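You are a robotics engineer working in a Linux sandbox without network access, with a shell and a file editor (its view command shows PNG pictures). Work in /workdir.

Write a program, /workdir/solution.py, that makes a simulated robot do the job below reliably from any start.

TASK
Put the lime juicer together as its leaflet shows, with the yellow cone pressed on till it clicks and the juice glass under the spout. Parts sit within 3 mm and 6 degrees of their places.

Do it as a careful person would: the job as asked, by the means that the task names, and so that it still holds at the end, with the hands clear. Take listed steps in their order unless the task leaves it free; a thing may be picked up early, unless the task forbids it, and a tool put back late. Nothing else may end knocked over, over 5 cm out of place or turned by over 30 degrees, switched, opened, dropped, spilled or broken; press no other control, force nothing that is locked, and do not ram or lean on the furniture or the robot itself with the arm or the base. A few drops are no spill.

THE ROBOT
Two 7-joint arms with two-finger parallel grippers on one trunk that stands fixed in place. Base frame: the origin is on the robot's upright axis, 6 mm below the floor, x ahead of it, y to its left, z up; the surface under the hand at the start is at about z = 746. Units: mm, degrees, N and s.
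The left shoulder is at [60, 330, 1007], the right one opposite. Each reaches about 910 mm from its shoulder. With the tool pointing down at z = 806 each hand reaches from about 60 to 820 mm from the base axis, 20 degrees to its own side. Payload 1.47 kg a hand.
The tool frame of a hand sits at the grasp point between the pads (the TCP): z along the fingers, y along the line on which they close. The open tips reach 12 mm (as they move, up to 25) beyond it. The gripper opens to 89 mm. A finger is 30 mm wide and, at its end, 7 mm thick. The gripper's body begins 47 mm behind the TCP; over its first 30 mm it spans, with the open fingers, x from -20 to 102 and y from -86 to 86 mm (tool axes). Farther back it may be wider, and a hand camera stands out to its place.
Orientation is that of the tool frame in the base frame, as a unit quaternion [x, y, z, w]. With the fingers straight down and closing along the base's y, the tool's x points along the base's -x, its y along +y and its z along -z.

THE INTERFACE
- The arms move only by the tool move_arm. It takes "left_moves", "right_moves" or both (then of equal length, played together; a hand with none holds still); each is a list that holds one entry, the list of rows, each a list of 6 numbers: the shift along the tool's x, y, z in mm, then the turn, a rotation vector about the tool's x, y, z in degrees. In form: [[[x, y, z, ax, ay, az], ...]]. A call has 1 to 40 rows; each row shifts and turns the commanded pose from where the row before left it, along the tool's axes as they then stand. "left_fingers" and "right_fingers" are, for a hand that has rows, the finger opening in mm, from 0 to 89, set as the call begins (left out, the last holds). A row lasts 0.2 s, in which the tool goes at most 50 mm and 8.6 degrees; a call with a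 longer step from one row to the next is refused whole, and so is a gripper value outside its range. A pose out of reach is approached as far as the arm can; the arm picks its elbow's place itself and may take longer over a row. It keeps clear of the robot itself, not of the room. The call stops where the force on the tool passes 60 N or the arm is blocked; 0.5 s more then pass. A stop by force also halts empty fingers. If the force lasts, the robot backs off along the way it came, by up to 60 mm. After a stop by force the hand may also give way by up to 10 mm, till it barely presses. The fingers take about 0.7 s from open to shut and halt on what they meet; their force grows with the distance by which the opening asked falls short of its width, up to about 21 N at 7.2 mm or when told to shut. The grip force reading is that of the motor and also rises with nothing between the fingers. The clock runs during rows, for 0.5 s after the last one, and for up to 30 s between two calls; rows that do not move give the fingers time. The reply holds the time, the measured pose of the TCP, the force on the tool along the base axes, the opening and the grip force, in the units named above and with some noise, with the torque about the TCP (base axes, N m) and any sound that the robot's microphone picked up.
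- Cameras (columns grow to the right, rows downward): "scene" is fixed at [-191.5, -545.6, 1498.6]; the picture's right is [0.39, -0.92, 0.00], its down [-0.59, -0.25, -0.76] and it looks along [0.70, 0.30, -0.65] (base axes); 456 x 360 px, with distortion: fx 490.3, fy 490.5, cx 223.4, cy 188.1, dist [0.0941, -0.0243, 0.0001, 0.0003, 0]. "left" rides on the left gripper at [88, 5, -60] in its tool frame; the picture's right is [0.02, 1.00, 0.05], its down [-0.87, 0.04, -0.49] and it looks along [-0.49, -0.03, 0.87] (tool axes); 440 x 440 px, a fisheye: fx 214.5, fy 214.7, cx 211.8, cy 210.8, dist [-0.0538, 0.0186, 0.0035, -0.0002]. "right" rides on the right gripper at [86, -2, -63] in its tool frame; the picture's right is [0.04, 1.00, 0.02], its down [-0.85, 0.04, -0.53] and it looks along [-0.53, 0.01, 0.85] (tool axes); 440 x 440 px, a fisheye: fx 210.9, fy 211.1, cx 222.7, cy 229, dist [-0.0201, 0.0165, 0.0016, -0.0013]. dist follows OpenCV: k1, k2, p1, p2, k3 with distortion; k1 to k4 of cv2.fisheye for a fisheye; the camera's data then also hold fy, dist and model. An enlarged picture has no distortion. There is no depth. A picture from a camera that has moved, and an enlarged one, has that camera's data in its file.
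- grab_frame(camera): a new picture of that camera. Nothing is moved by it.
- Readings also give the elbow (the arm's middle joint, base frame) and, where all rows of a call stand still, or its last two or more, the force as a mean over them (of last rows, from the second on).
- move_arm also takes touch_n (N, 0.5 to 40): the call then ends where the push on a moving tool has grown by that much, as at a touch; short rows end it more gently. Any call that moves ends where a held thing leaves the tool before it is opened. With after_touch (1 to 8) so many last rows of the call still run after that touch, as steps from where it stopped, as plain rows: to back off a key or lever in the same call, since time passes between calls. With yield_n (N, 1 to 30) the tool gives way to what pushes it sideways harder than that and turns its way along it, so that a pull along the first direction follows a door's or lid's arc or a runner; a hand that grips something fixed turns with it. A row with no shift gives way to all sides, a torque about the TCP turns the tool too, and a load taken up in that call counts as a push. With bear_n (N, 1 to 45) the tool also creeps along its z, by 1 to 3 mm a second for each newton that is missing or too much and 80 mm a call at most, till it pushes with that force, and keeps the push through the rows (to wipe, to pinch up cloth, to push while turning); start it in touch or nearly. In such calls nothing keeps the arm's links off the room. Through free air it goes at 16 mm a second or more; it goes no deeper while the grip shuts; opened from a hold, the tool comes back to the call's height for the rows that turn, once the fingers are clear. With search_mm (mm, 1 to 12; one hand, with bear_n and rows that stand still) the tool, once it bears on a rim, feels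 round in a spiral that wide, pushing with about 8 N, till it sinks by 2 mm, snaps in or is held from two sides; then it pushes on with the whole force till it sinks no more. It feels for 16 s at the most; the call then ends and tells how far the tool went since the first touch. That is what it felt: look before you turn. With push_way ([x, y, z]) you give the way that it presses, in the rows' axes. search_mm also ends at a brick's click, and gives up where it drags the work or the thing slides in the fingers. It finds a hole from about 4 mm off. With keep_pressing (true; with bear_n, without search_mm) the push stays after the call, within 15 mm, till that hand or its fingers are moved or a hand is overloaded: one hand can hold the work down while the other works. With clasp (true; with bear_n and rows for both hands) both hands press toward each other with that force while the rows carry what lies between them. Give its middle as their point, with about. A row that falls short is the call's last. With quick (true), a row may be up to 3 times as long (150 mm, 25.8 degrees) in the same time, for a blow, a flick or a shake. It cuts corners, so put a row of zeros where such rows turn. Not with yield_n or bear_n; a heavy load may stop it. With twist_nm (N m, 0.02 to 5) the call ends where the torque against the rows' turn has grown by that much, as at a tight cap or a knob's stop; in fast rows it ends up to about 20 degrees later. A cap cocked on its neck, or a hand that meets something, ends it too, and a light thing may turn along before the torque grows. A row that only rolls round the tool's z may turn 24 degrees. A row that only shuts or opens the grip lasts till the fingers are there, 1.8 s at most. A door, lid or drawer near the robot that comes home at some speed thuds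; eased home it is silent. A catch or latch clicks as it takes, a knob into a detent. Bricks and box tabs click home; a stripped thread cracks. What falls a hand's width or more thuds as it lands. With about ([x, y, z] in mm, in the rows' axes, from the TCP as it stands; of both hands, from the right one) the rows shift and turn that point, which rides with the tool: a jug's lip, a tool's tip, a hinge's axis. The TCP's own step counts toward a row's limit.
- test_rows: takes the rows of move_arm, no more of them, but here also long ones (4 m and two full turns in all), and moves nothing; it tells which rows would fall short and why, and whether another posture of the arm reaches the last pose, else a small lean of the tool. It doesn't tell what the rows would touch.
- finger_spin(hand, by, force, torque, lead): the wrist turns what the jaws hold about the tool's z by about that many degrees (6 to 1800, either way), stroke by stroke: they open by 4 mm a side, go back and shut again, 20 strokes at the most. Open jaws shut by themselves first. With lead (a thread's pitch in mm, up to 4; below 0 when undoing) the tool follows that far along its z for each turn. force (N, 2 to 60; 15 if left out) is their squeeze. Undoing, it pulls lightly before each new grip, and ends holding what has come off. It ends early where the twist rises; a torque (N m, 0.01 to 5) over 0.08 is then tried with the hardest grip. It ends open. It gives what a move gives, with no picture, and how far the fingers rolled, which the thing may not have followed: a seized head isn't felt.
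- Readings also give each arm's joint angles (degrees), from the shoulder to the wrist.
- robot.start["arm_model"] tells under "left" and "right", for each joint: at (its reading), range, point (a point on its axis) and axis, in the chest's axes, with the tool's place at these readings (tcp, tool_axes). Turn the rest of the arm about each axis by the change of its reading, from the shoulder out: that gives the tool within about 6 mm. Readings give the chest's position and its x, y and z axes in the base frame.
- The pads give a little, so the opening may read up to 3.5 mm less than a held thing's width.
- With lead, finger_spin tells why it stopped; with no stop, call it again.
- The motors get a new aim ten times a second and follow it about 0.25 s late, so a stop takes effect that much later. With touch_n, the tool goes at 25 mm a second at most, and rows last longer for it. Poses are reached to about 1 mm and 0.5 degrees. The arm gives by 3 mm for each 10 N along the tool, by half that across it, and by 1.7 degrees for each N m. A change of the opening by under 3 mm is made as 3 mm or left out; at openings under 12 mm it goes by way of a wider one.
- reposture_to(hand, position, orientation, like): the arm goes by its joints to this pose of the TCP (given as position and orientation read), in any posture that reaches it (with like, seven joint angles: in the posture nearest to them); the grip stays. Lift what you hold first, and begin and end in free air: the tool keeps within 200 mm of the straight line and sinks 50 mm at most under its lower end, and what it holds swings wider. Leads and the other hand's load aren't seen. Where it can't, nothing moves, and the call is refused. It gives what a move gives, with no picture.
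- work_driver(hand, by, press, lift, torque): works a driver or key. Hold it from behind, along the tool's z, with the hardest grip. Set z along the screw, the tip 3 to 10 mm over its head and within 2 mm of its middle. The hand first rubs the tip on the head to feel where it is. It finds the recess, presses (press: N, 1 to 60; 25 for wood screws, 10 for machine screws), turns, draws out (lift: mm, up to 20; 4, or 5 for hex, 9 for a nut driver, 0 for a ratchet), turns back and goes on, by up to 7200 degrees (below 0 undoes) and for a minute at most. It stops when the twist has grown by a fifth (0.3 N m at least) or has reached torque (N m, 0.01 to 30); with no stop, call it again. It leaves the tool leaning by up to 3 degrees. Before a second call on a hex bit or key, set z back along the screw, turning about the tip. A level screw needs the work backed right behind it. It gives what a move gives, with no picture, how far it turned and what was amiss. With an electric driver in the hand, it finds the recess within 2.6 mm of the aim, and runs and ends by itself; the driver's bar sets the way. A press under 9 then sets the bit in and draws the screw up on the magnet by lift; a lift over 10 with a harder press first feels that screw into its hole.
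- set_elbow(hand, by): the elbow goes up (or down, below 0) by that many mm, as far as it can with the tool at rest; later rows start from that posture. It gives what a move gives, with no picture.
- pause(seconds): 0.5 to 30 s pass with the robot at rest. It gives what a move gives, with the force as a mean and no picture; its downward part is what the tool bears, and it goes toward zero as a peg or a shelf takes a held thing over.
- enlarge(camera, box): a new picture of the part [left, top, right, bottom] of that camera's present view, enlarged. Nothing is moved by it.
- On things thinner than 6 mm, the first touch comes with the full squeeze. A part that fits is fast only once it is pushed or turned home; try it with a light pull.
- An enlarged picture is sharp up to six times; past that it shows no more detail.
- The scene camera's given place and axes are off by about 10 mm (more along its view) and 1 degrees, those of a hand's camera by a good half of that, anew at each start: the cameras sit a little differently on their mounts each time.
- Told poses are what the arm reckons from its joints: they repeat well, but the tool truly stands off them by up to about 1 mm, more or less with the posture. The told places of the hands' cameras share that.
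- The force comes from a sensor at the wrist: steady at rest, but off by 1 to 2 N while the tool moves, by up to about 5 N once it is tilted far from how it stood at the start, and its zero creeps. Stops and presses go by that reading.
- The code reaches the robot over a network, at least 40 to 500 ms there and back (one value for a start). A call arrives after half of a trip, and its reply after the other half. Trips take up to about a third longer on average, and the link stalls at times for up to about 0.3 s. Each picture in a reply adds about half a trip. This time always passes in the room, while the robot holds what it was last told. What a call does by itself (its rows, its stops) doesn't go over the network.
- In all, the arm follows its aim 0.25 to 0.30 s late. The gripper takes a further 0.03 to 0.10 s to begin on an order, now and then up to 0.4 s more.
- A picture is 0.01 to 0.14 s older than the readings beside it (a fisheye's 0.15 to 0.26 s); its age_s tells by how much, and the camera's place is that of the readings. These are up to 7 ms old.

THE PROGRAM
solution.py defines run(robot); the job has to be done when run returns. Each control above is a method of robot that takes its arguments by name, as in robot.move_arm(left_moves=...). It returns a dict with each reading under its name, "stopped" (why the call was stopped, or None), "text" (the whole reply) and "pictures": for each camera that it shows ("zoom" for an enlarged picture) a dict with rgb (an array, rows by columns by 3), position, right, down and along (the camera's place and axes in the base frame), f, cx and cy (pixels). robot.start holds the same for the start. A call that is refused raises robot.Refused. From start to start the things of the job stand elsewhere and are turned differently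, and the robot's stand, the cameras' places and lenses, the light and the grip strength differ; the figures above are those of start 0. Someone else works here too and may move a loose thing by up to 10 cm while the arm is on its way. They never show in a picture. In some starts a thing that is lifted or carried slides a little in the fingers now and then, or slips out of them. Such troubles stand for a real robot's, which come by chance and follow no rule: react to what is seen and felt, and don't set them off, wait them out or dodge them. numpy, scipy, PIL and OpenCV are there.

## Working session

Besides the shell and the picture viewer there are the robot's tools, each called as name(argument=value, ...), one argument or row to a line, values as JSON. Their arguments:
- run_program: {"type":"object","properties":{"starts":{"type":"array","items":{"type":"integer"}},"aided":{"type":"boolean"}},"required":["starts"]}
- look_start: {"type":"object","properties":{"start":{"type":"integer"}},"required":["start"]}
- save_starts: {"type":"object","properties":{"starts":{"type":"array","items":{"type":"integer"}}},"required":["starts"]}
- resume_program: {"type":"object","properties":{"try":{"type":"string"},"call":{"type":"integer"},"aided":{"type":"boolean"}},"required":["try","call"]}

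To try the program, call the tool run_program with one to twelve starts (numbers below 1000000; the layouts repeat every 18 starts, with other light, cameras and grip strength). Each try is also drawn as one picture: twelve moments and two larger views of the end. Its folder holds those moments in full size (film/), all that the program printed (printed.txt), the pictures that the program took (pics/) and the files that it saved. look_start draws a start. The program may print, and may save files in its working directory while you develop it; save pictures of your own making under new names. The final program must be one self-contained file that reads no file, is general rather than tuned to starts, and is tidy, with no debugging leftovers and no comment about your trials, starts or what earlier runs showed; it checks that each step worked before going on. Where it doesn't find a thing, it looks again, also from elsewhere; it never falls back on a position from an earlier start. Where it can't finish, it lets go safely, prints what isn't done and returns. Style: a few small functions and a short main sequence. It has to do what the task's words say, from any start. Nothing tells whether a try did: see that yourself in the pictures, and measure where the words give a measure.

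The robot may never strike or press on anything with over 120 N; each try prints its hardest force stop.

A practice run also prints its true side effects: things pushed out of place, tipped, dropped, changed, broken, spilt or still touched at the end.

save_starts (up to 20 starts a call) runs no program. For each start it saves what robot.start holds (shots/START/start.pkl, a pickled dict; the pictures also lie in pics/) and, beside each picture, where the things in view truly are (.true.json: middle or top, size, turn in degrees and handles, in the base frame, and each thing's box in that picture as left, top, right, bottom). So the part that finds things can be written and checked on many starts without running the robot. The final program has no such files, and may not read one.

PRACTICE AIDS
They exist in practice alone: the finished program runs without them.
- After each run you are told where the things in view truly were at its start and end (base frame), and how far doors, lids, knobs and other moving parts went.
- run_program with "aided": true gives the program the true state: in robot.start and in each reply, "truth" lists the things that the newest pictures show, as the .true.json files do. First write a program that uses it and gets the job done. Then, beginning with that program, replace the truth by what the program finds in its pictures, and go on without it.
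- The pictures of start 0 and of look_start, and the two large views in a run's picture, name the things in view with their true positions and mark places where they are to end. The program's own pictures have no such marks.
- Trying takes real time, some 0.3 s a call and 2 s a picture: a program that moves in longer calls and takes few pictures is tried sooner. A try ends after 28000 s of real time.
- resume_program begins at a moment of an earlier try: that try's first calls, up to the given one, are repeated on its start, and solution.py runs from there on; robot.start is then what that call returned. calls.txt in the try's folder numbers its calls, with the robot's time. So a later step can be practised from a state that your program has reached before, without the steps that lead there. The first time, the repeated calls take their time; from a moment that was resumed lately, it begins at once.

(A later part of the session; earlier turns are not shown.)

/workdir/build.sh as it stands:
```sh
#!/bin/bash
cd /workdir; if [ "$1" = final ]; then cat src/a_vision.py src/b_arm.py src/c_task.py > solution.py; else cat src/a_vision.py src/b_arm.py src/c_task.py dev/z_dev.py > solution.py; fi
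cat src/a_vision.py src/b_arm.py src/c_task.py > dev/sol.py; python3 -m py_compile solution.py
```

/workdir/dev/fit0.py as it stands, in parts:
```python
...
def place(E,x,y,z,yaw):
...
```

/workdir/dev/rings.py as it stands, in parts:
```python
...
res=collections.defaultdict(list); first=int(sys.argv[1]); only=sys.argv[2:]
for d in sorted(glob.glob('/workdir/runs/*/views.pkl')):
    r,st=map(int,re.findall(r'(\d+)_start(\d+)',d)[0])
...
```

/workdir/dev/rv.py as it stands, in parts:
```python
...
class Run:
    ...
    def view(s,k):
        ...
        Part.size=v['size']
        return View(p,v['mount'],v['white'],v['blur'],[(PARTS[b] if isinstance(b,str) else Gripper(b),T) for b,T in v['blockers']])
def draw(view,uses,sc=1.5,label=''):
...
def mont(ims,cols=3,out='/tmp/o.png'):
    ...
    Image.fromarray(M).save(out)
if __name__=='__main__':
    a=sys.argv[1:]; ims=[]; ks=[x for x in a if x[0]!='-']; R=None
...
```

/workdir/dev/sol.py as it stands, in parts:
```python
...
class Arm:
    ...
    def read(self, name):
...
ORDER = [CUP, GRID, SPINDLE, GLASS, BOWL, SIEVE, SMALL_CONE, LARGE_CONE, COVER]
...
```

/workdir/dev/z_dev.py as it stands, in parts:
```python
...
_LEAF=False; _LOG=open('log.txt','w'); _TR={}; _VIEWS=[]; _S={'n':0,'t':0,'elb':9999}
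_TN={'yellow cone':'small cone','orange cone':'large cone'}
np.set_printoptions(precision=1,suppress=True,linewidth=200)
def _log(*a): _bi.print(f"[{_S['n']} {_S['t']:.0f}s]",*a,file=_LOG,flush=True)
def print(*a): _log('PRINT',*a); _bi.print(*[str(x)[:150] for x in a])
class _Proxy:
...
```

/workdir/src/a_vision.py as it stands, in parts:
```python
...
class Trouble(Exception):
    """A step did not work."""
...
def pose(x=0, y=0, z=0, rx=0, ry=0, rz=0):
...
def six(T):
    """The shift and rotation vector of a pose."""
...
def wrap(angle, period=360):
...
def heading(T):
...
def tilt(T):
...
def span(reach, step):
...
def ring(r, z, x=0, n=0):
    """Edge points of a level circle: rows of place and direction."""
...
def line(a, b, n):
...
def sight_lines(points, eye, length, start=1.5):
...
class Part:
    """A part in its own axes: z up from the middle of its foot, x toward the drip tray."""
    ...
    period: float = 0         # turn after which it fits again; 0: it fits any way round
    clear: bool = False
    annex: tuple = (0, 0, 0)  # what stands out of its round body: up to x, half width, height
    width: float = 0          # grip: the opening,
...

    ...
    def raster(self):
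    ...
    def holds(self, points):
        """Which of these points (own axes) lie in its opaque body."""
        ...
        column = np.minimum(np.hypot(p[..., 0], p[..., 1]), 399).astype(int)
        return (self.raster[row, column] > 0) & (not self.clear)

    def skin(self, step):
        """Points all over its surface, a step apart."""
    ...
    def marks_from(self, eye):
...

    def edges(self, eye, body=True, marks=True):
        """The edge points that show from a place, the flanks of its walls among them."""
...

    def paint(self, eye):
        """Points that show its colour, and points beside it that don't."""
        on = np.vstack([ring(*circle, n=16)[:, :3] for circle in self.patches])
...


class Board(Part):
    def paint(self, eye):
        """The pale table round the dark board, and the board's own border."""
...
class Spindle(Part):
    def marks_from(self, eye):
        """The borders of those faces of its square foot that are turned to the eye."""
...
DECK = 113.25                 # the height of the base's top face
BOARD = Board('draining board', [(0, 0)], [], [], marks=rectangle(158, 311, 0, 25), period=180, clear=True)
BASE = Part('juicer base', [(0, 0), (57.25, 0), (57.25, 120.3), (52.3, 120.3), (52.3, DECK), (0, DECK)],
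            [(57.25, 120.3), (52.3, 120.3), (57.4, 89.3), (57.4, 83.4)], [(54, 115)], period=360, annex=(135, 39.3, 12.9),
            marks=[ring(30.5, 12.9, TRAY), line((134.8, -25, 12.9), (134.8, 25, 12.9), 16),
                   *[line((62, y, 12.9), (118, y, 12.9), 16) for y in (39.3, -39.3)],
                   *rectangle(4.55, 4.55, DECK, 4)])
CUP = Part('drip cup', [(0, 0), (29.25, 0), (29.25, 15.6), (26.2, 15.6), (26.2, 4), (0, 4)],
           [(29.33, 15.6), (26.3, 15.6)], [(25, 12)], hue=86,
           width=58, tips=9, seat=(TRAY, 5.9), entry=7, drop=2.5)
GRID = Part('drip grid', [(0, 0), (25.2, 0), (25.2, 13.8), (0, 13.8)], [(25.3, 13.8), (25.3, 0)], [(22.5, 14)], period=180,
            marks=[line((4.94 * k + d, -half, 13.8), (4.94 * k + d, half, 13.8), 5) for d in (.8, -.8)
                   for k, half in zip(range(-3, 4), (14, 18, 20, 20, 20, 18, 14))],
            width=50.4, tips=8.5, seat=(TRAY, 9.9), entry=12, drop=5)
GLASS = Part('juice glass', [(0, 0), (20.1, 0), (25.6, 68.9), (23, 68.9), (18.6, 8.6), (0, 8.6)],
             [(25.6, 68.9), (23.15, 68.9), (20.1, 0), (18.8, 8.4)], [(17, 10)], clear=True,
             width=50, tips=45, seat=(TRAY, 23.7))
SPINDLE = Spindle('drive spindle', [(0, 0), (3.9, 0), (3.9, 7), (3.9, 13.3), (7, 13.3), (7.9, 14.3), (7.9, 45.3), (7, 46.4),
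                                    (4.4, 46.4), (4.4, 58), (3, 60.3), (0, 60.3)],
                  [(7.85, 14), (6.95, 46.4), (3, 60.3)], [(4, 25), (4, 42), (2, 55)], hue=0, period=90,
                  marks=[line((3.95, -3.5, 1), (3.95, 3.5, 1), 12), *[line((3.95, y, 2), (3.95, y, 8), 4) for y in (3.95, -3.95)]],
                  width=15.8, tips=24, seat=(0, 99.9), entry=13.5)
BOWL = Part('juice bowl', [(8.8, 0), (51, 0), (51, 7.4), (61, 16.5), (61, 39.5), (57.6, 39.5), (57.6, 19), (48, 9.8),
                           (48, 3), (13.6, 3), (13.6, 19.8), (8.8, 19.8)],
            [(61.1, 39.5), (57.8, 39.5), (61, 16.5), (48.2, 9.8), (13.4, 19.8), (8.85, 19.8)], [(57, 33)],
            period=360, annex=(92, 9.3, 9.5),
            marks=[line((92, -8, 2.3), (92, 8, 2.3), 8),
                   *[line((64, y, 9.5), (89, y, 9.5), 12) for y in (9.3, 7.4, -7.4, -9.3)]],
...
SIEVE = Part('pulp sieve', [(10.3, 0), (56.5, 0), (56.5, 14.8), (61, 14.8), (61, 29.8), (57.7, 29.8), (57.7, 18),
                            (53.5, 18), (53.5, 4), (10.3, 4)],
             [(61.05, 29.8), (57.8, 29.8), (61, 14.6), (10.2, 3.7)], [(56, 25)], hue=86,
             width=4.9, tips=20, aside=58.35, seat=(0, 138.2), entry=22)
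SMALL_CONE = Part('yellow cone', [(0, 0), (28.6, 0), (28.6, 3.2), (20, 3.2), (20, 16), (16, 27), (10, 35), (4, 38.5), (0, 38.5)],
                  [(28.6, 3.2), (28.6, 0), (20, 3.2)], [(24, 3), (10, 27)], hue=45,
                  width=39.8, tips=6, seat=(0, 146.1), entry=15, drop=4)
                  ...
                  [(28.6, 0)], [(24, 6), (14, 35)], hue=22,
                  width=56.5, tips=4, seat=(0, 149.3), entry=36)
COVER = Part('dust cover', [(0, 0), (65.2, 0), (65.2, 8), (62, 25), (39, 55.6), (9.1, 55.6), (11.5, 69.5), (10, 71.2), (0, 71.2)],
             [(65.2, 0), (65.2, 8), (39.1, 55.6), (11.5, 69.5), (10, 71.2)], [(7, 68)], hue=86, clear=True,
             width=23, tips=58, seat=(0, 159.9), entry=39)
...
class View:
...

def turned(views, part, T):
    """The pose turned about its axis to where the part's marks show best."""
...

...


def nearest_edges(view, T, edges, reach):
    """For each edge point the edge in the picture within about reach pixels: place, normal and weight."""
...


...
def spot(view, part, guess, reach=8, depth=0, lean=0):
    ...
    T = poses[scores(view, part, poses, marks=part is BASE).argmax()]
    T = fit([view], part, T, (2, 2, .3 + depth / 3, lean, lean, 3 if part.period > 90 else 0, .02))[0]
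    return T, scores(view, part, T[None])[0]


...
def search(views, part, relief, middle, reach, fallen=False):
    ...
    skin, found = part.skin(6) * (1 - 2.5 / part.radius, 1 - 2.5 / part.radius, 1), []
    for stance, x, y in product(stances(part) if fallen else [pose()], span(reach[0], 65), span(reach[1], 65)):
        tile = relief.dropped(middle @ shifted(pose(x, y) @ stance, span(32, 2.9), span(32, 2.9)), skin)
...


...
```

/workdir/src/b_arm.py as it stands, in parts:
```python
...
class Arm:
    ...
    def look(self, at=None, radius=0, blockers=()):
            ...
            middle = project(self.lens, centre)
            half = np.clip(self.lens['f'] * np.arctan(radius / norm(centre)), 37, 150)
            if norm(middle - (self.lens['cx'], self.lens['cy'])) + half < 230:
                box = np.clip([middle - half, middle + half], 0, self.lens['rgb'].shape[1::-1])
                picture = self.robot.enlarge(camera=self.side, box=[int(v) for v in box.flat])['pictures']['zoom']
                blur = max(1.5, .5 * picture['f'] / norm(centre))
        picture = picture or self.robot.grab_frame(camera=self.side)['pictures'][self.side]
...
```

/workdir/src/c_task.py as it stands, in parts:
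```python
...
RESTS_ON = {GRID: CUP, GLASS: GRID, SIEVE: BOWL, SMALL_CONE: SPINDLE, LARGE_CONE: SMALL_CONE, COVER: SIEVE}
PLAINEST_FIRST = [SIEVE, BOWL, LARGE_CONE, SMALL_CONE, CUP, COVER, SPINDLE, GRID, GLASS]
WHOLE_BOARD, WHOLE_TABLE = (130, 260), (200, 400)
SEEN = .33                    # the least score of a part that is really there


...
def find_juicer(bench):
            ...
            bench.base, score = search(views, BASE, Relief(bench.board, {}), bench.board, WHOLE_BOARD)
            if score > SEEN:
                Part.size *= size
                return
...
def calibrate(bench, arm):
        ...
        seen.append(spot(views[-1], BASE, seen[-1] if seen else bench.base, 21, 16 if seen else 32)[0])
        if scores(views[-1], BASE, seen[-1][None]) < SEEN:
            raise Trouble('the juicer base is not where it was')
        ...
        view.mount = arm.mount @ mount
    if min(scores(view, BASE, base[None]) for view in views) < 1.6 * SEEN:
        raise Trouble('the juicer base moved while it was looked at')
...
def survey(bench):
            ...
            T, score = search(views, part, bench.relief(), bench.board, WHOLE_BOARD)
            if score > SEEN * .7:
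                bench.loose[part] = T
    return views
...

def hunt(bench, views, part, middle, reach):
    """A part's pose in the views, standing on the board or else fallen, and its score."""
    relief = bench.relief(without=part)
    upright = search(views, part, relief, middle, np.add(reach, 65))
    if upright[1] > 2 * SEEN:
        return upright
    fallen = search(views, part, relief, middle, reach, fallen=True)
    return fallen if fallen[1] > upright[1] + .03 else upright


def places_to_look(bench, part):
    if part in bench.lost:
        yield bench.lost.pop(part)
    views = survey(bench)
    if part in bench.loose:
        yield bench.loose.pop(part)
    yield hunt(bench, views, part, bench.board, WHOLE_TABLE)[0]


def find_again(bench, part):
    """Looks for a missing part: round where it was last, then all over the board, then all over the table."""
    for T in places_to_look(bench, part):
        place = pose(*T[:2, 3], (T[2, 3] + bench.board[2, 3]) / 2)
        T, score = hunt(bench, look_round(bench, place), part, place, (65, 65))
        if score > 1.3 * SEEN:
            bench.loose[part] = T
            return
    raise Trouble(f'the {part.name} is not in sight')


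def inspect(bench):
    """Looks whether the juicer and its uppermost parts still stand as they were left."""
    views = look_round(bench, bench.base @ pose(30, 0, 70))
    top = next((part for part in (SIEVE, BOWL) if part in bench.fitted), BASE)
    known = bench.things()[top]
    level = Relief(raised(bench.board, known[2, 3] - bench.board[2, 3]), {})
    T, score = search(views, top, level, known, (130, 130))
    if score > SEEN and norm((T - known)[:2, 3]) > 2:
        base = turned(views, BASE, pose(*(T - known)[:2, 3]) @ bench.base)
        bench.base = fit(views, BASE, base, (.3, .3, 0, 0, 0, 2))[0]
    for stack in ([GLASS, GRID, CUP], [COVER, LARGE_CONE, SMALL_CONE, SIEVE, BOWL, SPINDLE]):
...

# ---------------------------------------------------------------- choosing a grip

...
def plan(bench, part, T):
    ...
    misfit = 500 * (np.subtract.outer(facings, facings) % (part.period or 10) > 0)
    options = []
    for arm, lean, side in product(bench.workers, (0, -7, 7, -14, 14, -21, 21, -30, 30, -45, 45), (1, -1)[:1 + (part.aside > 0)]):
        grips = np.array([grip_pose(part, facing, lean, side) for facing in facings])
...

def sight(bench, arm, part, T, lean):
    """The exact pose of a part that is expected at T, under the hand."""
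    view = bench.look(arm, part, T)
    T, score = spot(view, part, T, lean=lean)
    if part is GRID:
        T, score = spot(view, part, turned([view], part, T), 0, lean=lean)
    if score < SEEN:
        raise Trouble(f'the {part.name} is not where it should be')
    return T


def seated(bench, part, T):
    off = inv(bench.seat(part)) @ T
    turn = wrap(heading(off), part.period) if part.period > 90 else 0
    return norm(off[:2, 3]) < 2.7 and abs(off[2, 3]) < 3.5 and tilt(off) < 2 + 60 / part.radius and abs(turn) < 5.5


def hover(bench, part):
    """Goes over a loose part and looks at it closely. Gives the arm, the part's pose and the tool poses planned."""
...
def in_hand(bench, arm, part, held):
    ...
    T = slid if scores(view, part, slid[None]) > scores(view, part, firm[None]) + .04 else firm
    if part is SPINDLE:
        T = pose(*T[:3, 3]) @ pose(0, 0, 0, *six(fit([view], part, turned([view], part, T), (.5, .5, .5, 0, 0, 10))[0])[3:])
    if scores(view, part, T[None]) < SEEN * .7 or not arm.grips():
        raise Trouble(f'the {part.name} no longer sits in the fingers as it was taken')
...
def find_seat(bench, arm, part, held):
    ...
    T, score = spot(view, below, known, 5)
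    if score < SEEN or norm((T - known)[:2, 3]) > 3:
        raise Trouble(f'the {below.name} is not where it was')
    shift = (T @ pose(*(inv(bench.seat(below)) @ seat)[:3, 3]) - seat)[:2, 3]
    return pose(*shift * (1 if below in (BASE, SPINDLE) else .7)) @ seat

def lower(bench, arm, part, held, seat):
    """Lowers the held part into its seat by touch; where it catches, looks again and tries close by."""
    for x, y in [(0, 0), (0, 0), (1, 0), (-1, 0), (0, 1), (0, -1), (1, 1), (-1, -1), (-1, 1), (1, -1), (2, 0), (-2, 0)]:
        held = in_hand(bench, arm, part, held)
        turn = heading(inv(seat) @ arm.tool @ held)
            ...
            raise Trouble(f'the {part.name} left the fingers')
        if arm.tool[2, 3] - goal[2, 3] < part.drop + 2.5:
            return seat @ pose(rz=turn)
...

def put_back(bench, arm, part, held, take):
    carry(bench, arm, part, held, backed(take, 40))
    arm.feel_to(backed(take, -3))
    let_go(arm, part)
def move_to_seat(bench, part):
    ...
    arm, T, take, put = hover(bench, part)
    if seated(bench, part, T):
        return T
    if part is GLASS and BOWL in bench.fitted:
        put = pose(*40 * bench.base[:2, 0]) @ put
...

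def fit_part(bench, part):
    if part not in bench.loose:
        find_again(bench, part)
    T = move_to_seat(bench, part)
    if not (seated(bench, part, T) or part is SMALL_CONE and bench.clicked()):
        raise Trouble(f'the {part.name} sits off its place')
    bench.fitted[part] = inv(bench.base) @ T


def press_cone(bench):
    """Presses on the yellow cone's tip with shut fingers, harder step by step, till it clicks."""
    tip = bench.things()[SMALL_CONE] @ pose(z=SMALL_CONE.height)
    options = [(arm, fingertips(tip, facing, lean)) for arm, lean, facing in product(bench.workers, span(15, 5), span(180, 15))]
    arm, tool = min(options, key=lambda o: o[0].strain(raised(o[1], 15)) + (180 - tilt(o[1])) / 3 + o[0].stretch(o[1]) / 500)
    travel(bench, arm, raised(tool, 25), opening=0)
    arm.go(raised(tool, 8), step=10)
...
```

View /tmp/o.png

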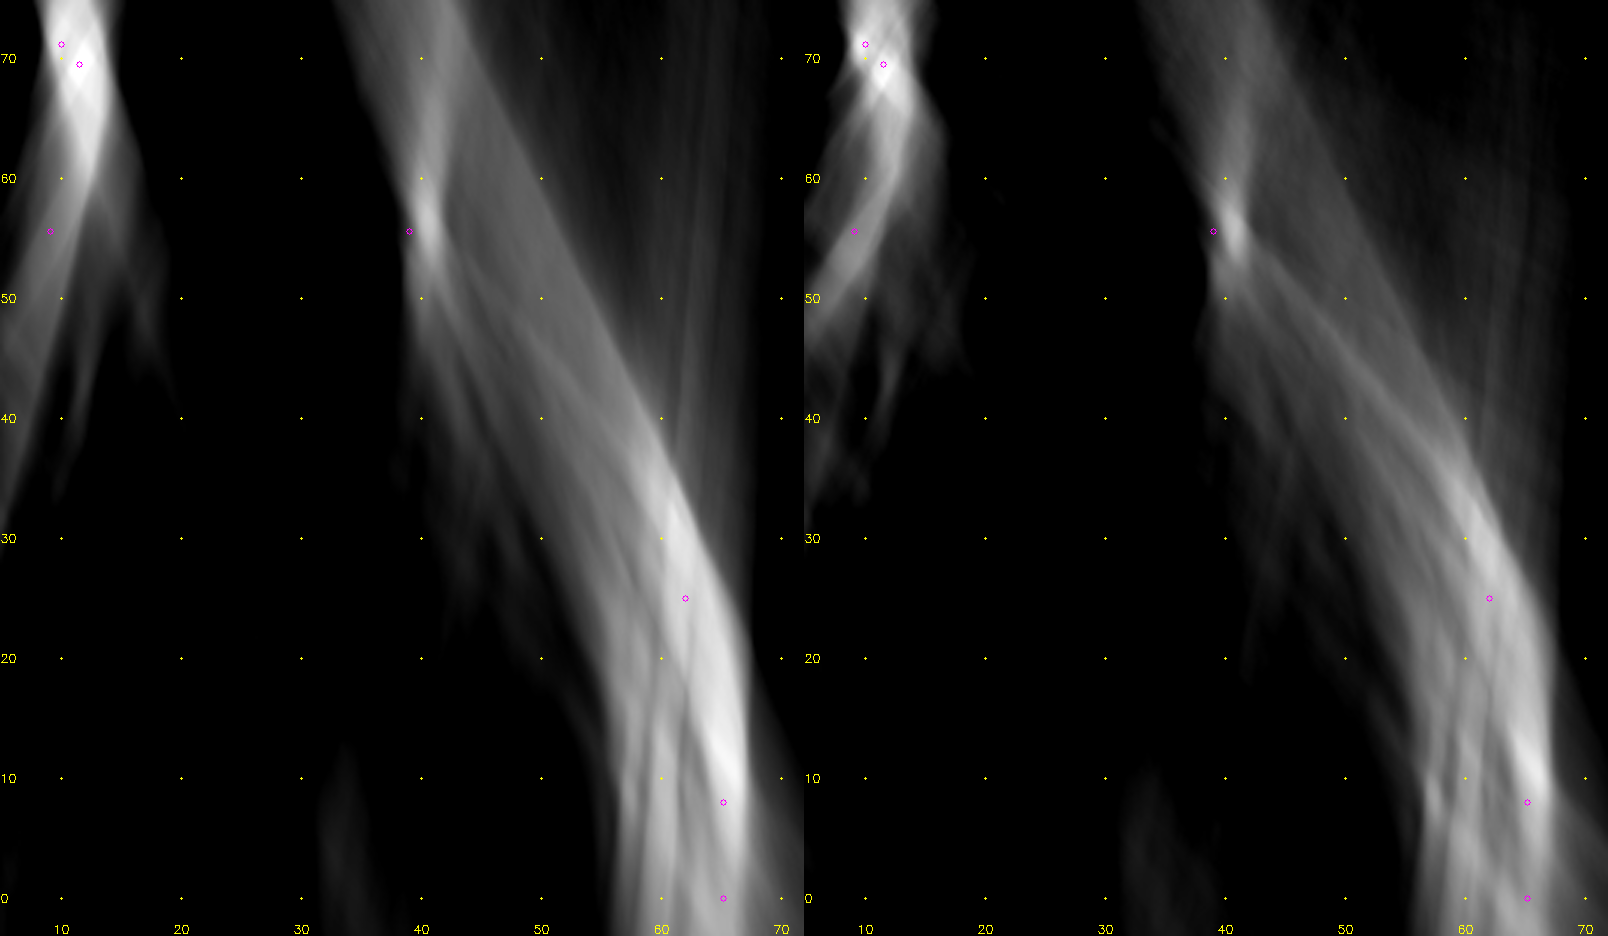

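```bash
cd /workdir && python3 - <<'E'
import re
p='src/a_vision.py'; s=open(p).read()
old=s[s.index('    def edges(self, eye, body=True, marks=True):'):s.index('    def paint(self, eye):\n        """Points that show its colour')]
new='''    def contour(self, eye):
        """The edge points at which its walls turn away from the eye: along their flanks and round their shoulders."""
        x, y, z = eye / self.size
        rows, toward, below = [], np.arctan2(y, x), np.pi
        for (r0, z0), (r1, z1) in zip(self.section, self.section[1:]):
            if z1 - z0 < 7.5:
                below = np.pi
                continue
            shown = np.arccos(np.clip((r0 + (z - z0) * (r1 - r0) / (z1 - z0)) / (np.hypot(x, y) + 1e-6), -1, 1))
            for a in (toward + shown, toward - shown) if np.sin(shown) > .3 else ():
                c, s = np.cos(a), np.sin(a)
                rows.append(line((r0 * c, r0 * s, z0), (r1 * c, r1 * s, z1), int(2 + (z1 - z0) / 4)))
            shoulder = ring(r0, z0)
            round_by = abs(wrap(np.arctan2(shoulder[:, 1], shoulder[:, 0]) - toward, 2 * np.pi))
            rows.append(shoulder[(below < round_by) & (round_by <= shown)])
            below = shown
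        return rows

    def edges(self, eye, body=True, marks=True):
        """The edge points that show from a place."""
        rows = [np.zeros((0, 6))] + marks * self.marks_from(eye)
        if body:
            rows += [ring(*circle) for circle in self.rings] + self.contour(eye)
        rows = np.vstack(rows) * self.size
        return rows[~self.holds(sight_lines(rows[:, :3], eye, 130)).any(1)]

'''
s=s.replace(old,new)
s=s.replace('''[(0, 0), (65.2, 0), (65.2, 8), (62, 25), (39, 55.6), (9.1, 55.6), (11.5, 69.5), (10, 71.2), (0, 71.2)],
             [(65.2, 0), (65.2, 8), (39.1, 55.6), (11.5, 69.5), (10, 71.2)]''','''[(0, 0), (65.5, 0), (65.5, 10), (61, 32), (40.7, 55.6), (9.1, 55.6), (11.5, 69.5), (10, 71.2), (0, 71.2)],
             [(65.5, 0), (65.5, 10), (57.3, 8), (40.7, 55.6), (11.5, 69.5), (10, 71.2)]''')
open(p,'w').write(s)
E
./build.sh; cd dev; cat > tune.py <<'E'
"""joint tuning of a part's circles: tune.py NAME RUN:views ..."""
from rv import *
from scipy.optimize import minimize
TS=[1.0,.983,.972,.987,1.0,1.012,.956,1.01,.972,1.008,.973,1.002,.956,.989,1.007,.946,.972,.95]
def load(name,specs):
    out=[]
    for r,ks in specs:
        R=Run(r)
        for k in ks:
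            v=R.view(k); h=R.V[k].get('hand')
            us=[u for u in R.V[k]['uses'] if u[0]==name]
            T=h[0]@h[1] if h else max(us,key=lambda u:u[2])[1]
            out.append([v,T,TS[int(r.split('_')[1])%18]])
    return out
def sharp(v,part,T):
    e=v.edges(part,T); at,n=v.outline(T[None],e)
    return np.tanh(np.sqrt(np.maximum(across(v.slope,at,n),0))/.03).mean()
def tune(part,items,circles,rounds=3):
    for it in range(rounds):
        for x in items: Part.size=x[2]; x[1]=fit([x[0]],part,x[1],(1,1,.2))[0]
        for i,c in enumerate(circles):
            def put(old,new):
                part.section=[new if p==old else p for p in part.section]; part.rings=[new if p==old else p for p in part.rings]; part.__dict__.pop('raster',None)
            def f(new):
                new=tuple(new); put(c,new); t=0
                for v,T,s in items: Part.size=s; t+=sharp(v,part,T)
                put(new,c); return -t
            r=minimize(f,c,method='Nelder-Mead',options=dict(initial_simplex=[c,(c[0]+.4,c[1]),(c[0],c[1]+1.)],maxfev=30))
            new=tuple(float(x) for x in r.x.round(2)); put(c,new); circles[i]=new
        print(circles,-r.fun/len(items),flush=True)
def show(part,items):
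    ims=[]
    for v,T,s in items: Part.size=s; ims.append(draw(v,[(part.name,T)],1.25,'%.2f'%scores(v,part,T[None])[0]))
    mont(ims,3)
if __name__=='__main__':
    items=load('dust cover',[('16_5',[50,52,74,68,70,72])])
    tune(COVER,items,[(65.5,0),(65.5,10),(57.3,8),(61,32),(40.7,55.6),(11.5,69.5),(10,71.2),(9.1,55.6)])
    show(COVER,items[:3])
E
OMP_NUM_THREADS=1 python3 tune.py
```

```text
[(65.38, -2.18), (65.62, 10.86), (57.54, 7.91), (60.86, 30.89), (40.66, 55.76), (11.76, 68.9), (10.0, 71.69), (9.29, 52.49)] 0.6880780814218287
[(65.39, -1.84), (65.62, 10.87), (57.64, 7.86), (61.02, 30.31), (40.75, 55.71), (11.78, 68.97), (10.0, 71.7), (9.31, 52.69)] 0.6891973098114109
[(65.39, -1.87), (65.63, 10.88), (57.66, 7.83), (61.01, 30.36), (40.78, 55.84), (11.78, 68.97), (10.0, 71.7), (9.33, 52.89)] 0.6894462188043947
```

View /tmp/o.png

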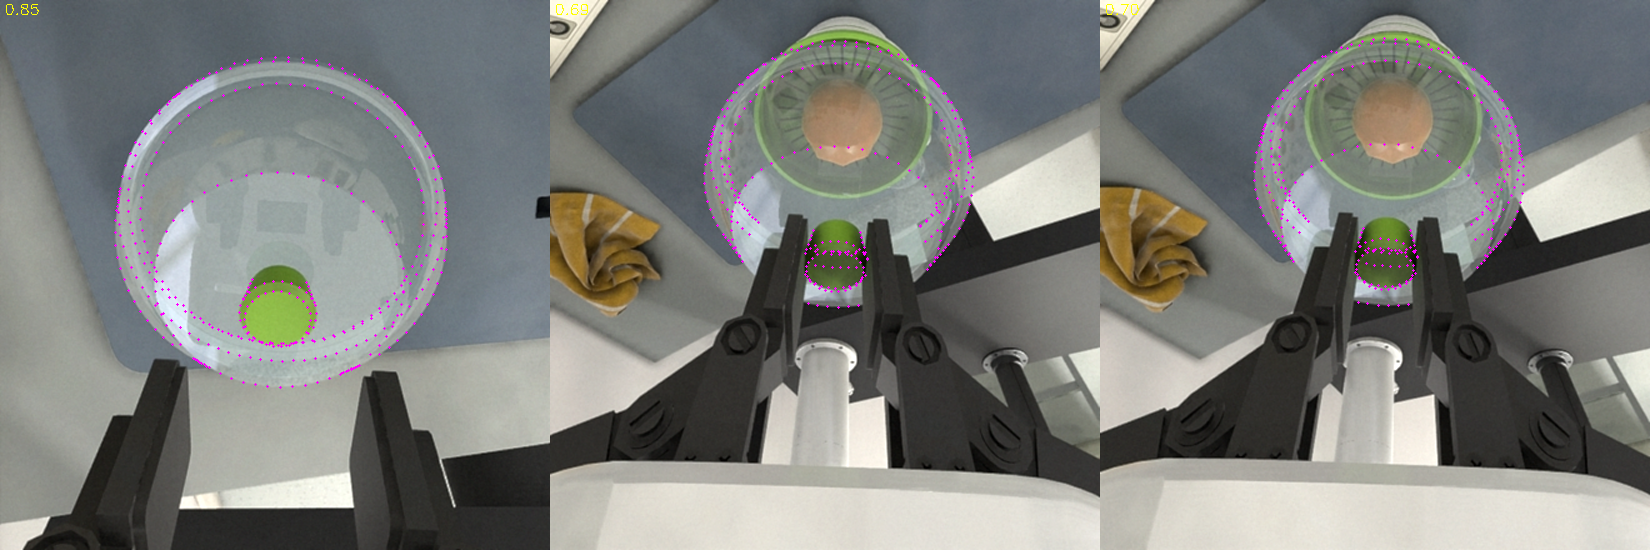

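```bash
cd /workdir/dev && cat > facets.py <<'E'
from rv import *
import re,collections
TN={'yellow cone':'small cone','orange cone':'large cone'}
res=collections.defaultdict(list)
for d in sorted(glob.glob('/workdir/runs/*/views.pkl')):
    V=pickle.load(open(d,'rb')); done=set()
    for k,v in enumerate(V):
        g=[T for b,T in v['blockers'] if not isinstance(b,str)]
        if not g or not v['truth']: continue
        tool=g[0]
        for p in ORDER:
            n=TN.get(p.name,p.name); t=v['truth'].get(n)
            if not t or n in done or n not in V[k-1]['truth']: continue
            t0=V[k-1]['truth'][n]
            if norm(np.subtract(t['centre'],t0['centre']))>30 and norm(t['centre']-tool[:3,3])<90:
                done.add(n); h=np.degrees(np.arctan2(tool[1,1],tool[0,1]))
                res[n].append((round(wrap(h-t0['yaw'],180)),round(wrap(h-t['yaw'],180))))
for n,a in res.items(): print(n,sorted(a))
E
python3 facets.py
```

```text
drip cup [(-30, -57), (-29, -56), (-1, -65), (15, 38), (15, 38), (26, 60), (31, 33), (45, 69), (79, -73)]
drip grid [(-73, 21), (-28, -19), (-27, -20), (-15, -20), (11, -20), (31, 40), (31, 40), (82, -20)]
drive spindle [(-84, -71), (-82, -70), (-40, -33), (-39, -30), (-10, 2), (-5, -11), (10, -10), (20, 4)]
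juice glass [(-82, -82), (-35, -69), (-31, -57), (-26, -44)]
juice bowl [(-84, 31), (-28, 44), (71, -49)]
pulp sieve [(-67, -65), (-16, -15), (7, -9)]
small cone [(9, 9), (83, -63)]
large cone [(-72, 81), (40, 37)]
dust cover [(24, 48)]
```

```bash
cd /workdir/dev && sed -i "s/res\[n\].append((round(wrap(h-t0\['yaw'\],180))/g0=[T for b,T in V[k-1]['blockers'] if not isinstance(b,str)][0]; res[n].append((round(wrap(np.degrees(np.arctan2(g0[1,1],g0[0,1]))-t0['yaw'],180))/" facets.py && python3 facets.py; python3 rv.py 16_5:33 35 37
```

```text
drip cup [(-73, -73), (-65, -65), (-58, -57), (-57, -56), (31, 33), (38, 38), (38, 38), (59, 60), (69, 69)]
drip grid [(-22, -20), (-20, -20), (-20, -20), (-20, -20), (-19, -19), (20, 21), (43, 40), (47, 40)]
drive spindle [(-70, -71), (-70, -70), (-33, -33), (-31, -30), (-11, -11), (-10, -10), (2, 2), (3, 4)]
juice glass [(-82, -82), (-68, -69), (-56, -57), (-44, -44)]
juice bowl [(-50, -49), (31, 31), (40, 44)]
pulp sieve [(-65, -65), (-16, -15), (-9, -9)]
small cone [(-62, -63), (10, 9)]
large cone [(40, 37), (82, 81)]
dust cover [(48, 48)]
```

View /tmp/o.png

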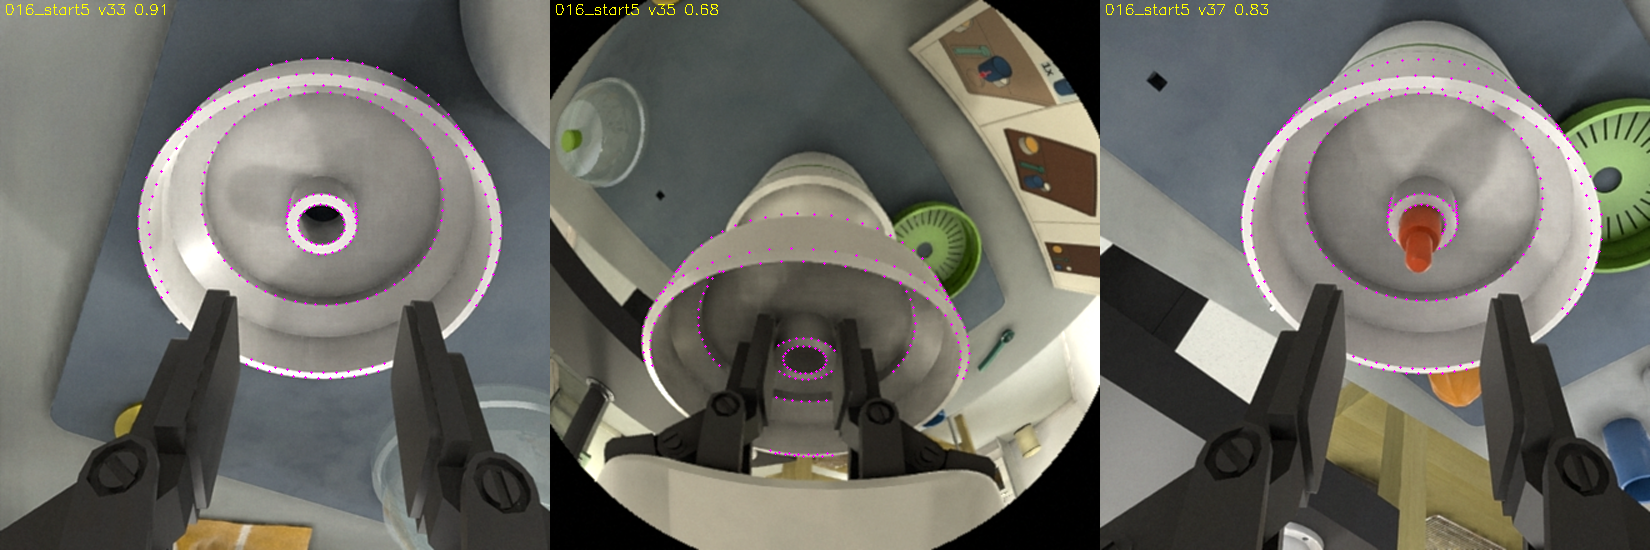

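```bash
cd /workdir/dev && cat > t1.py <<'E'
from rv import *
R=Run('16_3'); ims=[]
for k in (23,25,26):
    ims.append(draw(R.view(k),[],1.2))
for k in (23,25,26):
    ims.append(draw(R.view(k),R.V[k]['uses'][-1:],1.2))
mont(ims,3)
E
python3 t1.py
```

```text
(no output)
```

View /tmp/o.png

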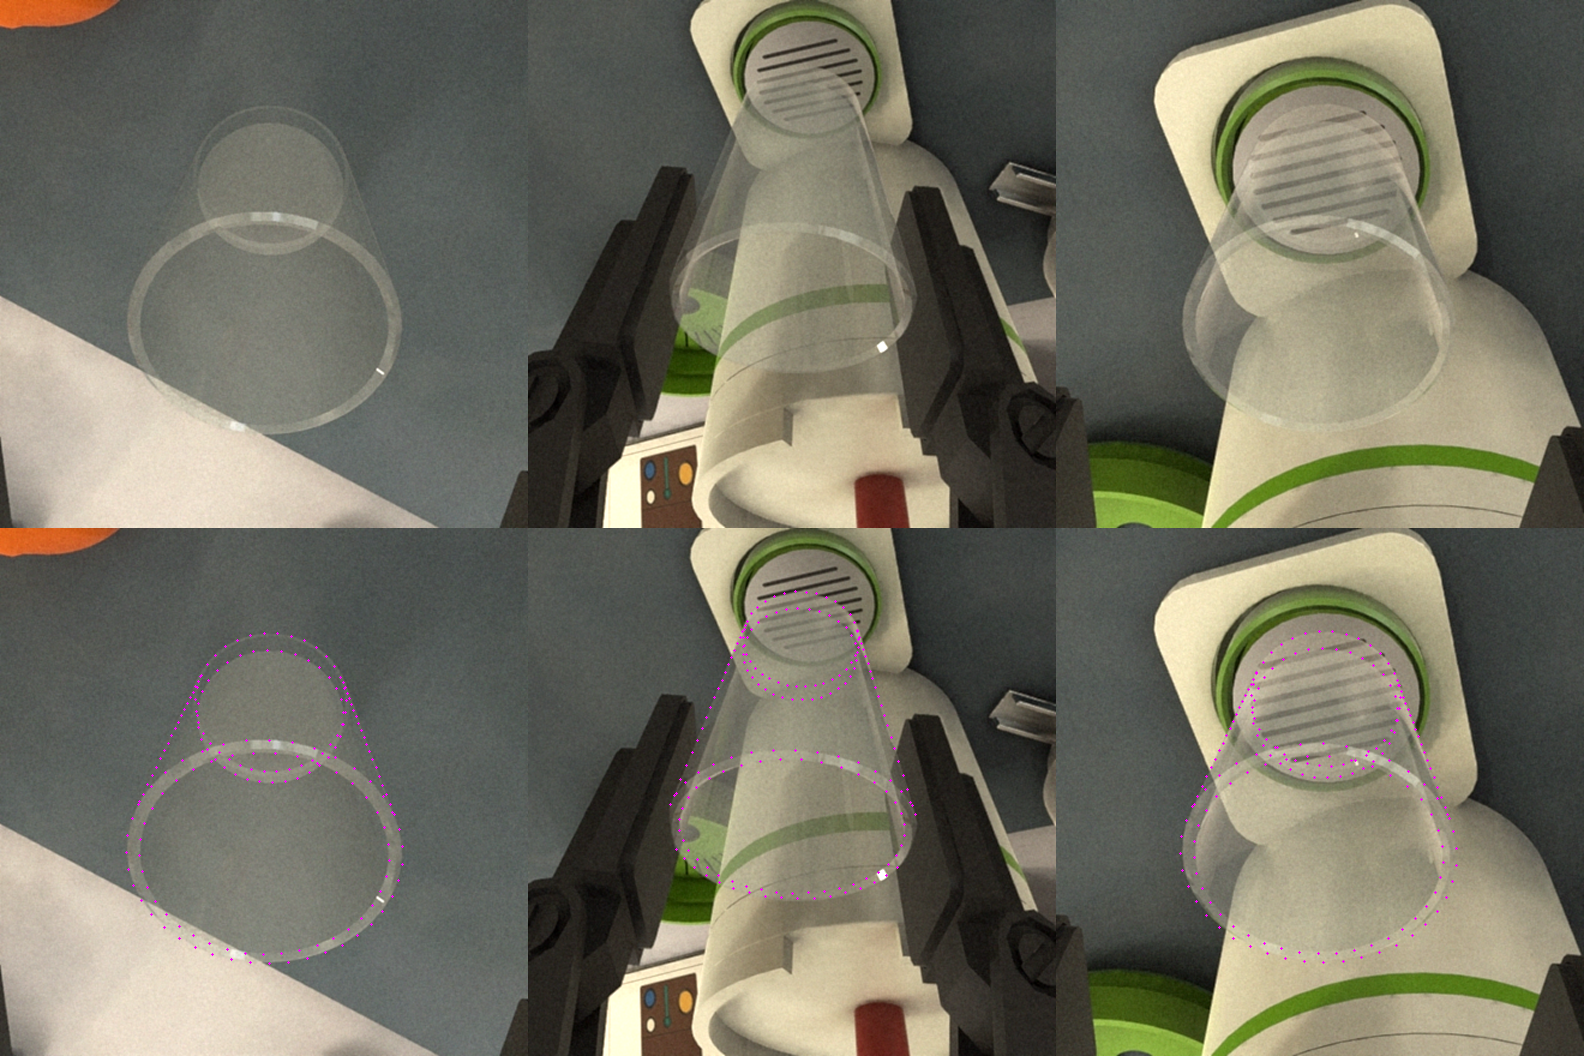

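```bash
cd /workdir && cat > dev/ed.py <<'E'
class Ed:
    def __init__(s,p): s.p='/workdir/'+p; s.s=open(s.p).read()
    def r(s,a,b,n=1):
        assert s.s.count(a)==n,(s.s.count(a),a); s.s=s.s.replace(a,b); return s
    def between(s,a,b,new):
        i=s.s.index(a); j=s.s.index(b,i+1) if b else len(s.s); s.s=s.s[:i]+new+s.s[j:]; return s
    def w(s): open(s.p,'w').write(s.s)
E
cd dev && python3 - <<'E'
from ed import Ed
e=Ed('src/a_vision.py')
e.r("    clear: bool = False\n","    clear: float = -1         # it is transparent up to this height\n    least: float = .55        # the least score that it has in a free, close view\n    sunk: float = 0           # how deep it stands in the board\n")
e.r("(self.raster[row, column] > 0) & (not self.clear)","(self.raster[row, column] > 0) & (p[..., 2] > 5 * self.clear)")
e.r("period=180, clear=True)","period=180)")
e.r("[(17, 10)], clear=True,","[(17, 10)], clear=70, least=.27,")
e.r("hue=0, period=90,","hue=0, period=90, sunk=6.8,")
e.between("COVER = Part(","# ----","""COVER = Part('dust cover', [(0, 0), (65.6, 0), (65.6, 10.9), (61, 30.4), (40.8, 55.8), (9.7, 55.8), (11.8, 69), (10, 71.3), (0, 71.3)],
             [(65.4, 0), (65.6, 10.9), (57.6, 7.9), (40.8, 55.8), (9.7, 55.8), (11.8, 69), (10, 71.3)], [(7, 68)], hue=86, clear=56,
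             width=23, tips=58, seat=(0, 159.9), entry=39)


""")
e.r("entry=7, drop=2.5)","entry=7)")
e.between("def turned(","def nearest_edges",'''def turned(views, part, T, reach=180):
    """The pose turned about its axis to where the part's marks show best."""
    def worth(a):
        at = T @ pose(rz=a)
        shown = [(view, view.edges(part, at, body=False)) for view in views]
        return sum(across(view.grain, *view.outline(at[None], marks)).sum() / (len(marks) + 10)
                   for view, marks in shown if len(marks)) - .15 * abs(a) / reach * (reach < 180)

    return T @ pose(rz=max(span(min(reach, part.period / 2), 1.5), key=worth))


''')
e.r("""    T = fit([view], part, T, (2, 2, .3 + depth / 3, lean, lean, 3 if part.period > 90 else 0, .02))[0]
""","""    slack = 2, 2, .3 + depth / 3, lean, lean, 0, .02
    T = fit([view], part, T, slack)[0]
    if part.period > 90:
        T = fit([view], part, turned([view], part, T, 20 if part.period > 180 else 90), (*slack[:5], 3, .02))[0]
""")
e.r("""    for stance, x, y in product(""","""    skin[:, 2] += part.sunk * (not fallen)
    for stance, x, y in product(""")
e.w()

e=Ed('src/b_arm.py')
e.r("""            half = np.clip(self.lens['f'] * np.arctan(radius / norm(centre)), 37, 150)
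            if norm(middle - (self.lens['cx'], self.lens['cy'])) + half < 230:
""","""            half = np.clip(self.lens['f'] * np.arctan(radius / norm(centre)), 37, 150)
            room = 230 - norm(middle - (self.lens['cx'], self.lens['cy']))
            if room > .85 * half:
                half = min(half, room)
""")
e.w()

e=Ed('src/c_task.py')
e.r("SEEN = .33                    # the least score of a part that is really there\n","")
e.r("            if score > SEEN:\n                Part.size","            if score > .6 * BASE.least:\n                Part.size")
e.r("seen[-1][None]) < SEEN:","seen[-1][None]) < .6 * BASE.least:")
e.r("< 1.6 * SEEN:","< BASE.least:")
e.r("            if score > SEEN * .7:\n","            if score > .7 * part.least:\n")
e.between("def hunt(","# ---------------------------------------------------------------- choosing",'''def hunt(bench, views, part, middle, reach):
    """A part's pose in the views, standing on the board or else fallen, and its score."""
    relief = bench.relief(without=part)
    upright = search(views, part, relief, middle, np.add(reach, 65))
    if upright[1] > part.least + .2:
        return upright
    fallen = search(views, part, relief, middle, reach, fallen=True)
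    return fallen if fallen[1] > upright[1] + .03 else upright


def places_to_look(bench, part):
    last = bench.lost.pop(part, None)
    views = survey(bench)
    if part in bench.loose:
        yield bench.loose.pop(part)
    if last is not None:
        yield last
    yield hunt(bench, views, part, bench.board, WHOLE_TABLE)[0]


def find_again(bench, part):
    """Looks for a missing part: all over the board, round where it was last, and all over the table."""
    for T in places_to_look(bench, part):
        place = pose(*T[:2, 3], (T[2, 3] + bench.board[2, 3]) / 2)
        T, score = hunt(bench, look_round(bench, place), part, place, (65, 65))
        if score > .2 + part.least / 2:
            bench.loose[part] = T
            return
    raise Trouble(f'the {part.name} is not in sight')


def inspect(bench):
    """Looks where the juicer stands now, and whether its uppermost parts are in their seats."""
    views = look_round(bench, bench.base @ pose(30, 0, 70))
    top = next((part for part in (COVER, SIEVE, BOWL) if part in bench.fitted), BASE)
    known = bench.things()[top]
    level = Relief(raised(bench.board, known[2, 3] - bench.board[2, 3]), {})
    T, score = search(views, top, level, known, (130, 130))
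    if score > .8 * top.least and norm((T - known)[:2, 3]) > 2:
        base = turned(views, BASE, pose(*(T - known)[:2, 3]) @ bench.base)
        bench.base = fit(views, BASE, base, (.3, .3, 0, 0, 0, 2))[0]
    for stack in STACKS:
        for part in [part for part in stack if part in bench.fitted or part in bench.lost][-1:]:
            T = fit(views, part, bench.things().get(part, bench.seat(part)), (1.5, 1.5, 1.5, 2, 2))[0]
            T = turned(views, part, T, 90) if part.period > 90 else T
            if agreed(views, part, T[None]) > (.6 if part in bench.fitted else .9) * part.least and seated(bench, part, T):
                bench.fitted.setdefault(part, inv(bench.base) @ T)
            elif part in bench.fitted:
                bench.lost[part] = bench.base @ bench.fitted.pop(part)


''')
e.r("PLAINEST_FIRST =","STACKS = [CUP, GRID, GLASS], [SPINDLE, BOWL, SIEVE, SMALL_CONE, LARGE_CONE, COVER]\nPLAINEST_FIRST =")
e.r("""    options = []
    for arm, lean""","""    if part is BOWL:          # its spout is best turned to the camera
        misfit = misfit + np.minimum((wrap(facings) / 40) ** 2, 4)
    options = []
    for arm, lean""")
e.between("def sight(","def hover(",'''def sight(bench, arm, part, T, lean):
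    """The exact pose of a part that is expected at T, under the hand."""
    T, score = spot(bench.look(arm, part, T), part, T, lean=lean)
    if score < part.least - .07:
        raise Trouble(f'the {part.name} is not where it should be')
    return T


def seated(bench, part, T, within=4):
    off = inv(bench.seat(part)) @ T
    turn = wrap(heading(off), part.period) if part.period > 90 else 0
    return norm(off[:2, 3]) < within and abs(off[2, 3]) < 3.5 and tilt(off) < 2 + 60 / part.radius and abs(turn) < 5


''')
e.r("""    if part is SPINDLE:
        T = pose(*T[:3, 3]) @ pose(0, 0, 0, *six(fit([view], part, turned([view], part, T), (.5, .5, .5, 0, 0, 10))[0])[3:])
    if scores(view, part, T[None]) < SEEN * .7 or not arm.grips():""","""    if part.period:
        marked = fit([view], part, turned([view], part, T, 180 if part is SPINDLE else 20), (.5, .5, .5, 0, 0, 6))[0]
        T = T @ pose(rz=heading(inv(T) @ marked))
    if scores(view, part, T[None]) < .6 * part.least or not arm.grips():""")
e.r("    if score < SEEN or norm((T - known)[:2, 3]) > 3:","    if score < .6 * below.least or norm((T - known)[:2, 3]) > 3:")
e.r("(1 if below in (BASE, SPINDLE) else .7)","(1 if below in (BASE, SPINDLE) else .4 if part is GLASS else .7)")
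e.r("""    for x, y in [(0, 0), (0, 0), (1, 0), (-1, 0), (0, 1), (0, -1), (1, 1), (-1, -1), (-1, 1), (1, -1), (2, 0), (-2, 0)]:
""","""    nearby = [(0, 0), (0, 0), (1, 0), (-1, 0), (0, 1), (0, -1), (2, 0), (-2, 0), (1, 1), (-1, -1), (-1, 1), (1, -1)]
    for attempt, (x, y) in enumerate(nearby):
""")
e.r("< part.drop + 2.5:","< part.drop + min(2.3 + attempt / 2, 4.3):")
e.r("""    if seated(bench, part, T):
        return T
    if part is GLASS and""","""    if seated(bench, part, T, 2.2):
        return T
    if part is GLASS and""")
e.r("""            put_back(bench, arm, part, held, take)
        else:""","""            put_back(bench, arm, part, held, take)
            bench.loose[part] = bench.lost.pop(part)
        else:""")
e.between("def fit_part(","def press_cone(",'''def fit_part(bench, part):
    """Puts a part in its seat, and sets it right if it then doesn't sit well; only the glass has no rim to guide it."""
    if part not in bench.loose:
        find_again(bench, part)
    for within in (2.2, 2.6, 4):
        T = move_to_seat(bench, part)
        if seated(bench, part, T, within if part is GLASS else 4) or part is SMALL_CONE and bench.clicked():
            bench.fitted[part] = inv(bench.base) @ T
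            return
        bench.loose[part] = T
    del bench.loose[part]
    raise Trouble(f'the {part.name} sits off its place')


''')
e.w()
e=Ed('dev/z_dev.py')
e.r("def print(*a): _log('PRINT',*a); _bi.print(*[str(x)[:150] for x in a])","""_MAXSET=3
def print(*a):
    _log('PRINT',*a); _bi.print(*[str(x)[:110] for x in a]); _S['set']=_S.get('set',0)+str(a[0]).startswith('Setback')
    if _S['set']>=_MAXSET: _S['set']=-99; raise RuntimeError('dev stop')""")
e.w()
E
cd .. && grep -n SEEN src/*.py; ./build.sh
```

```text
(no output)
```

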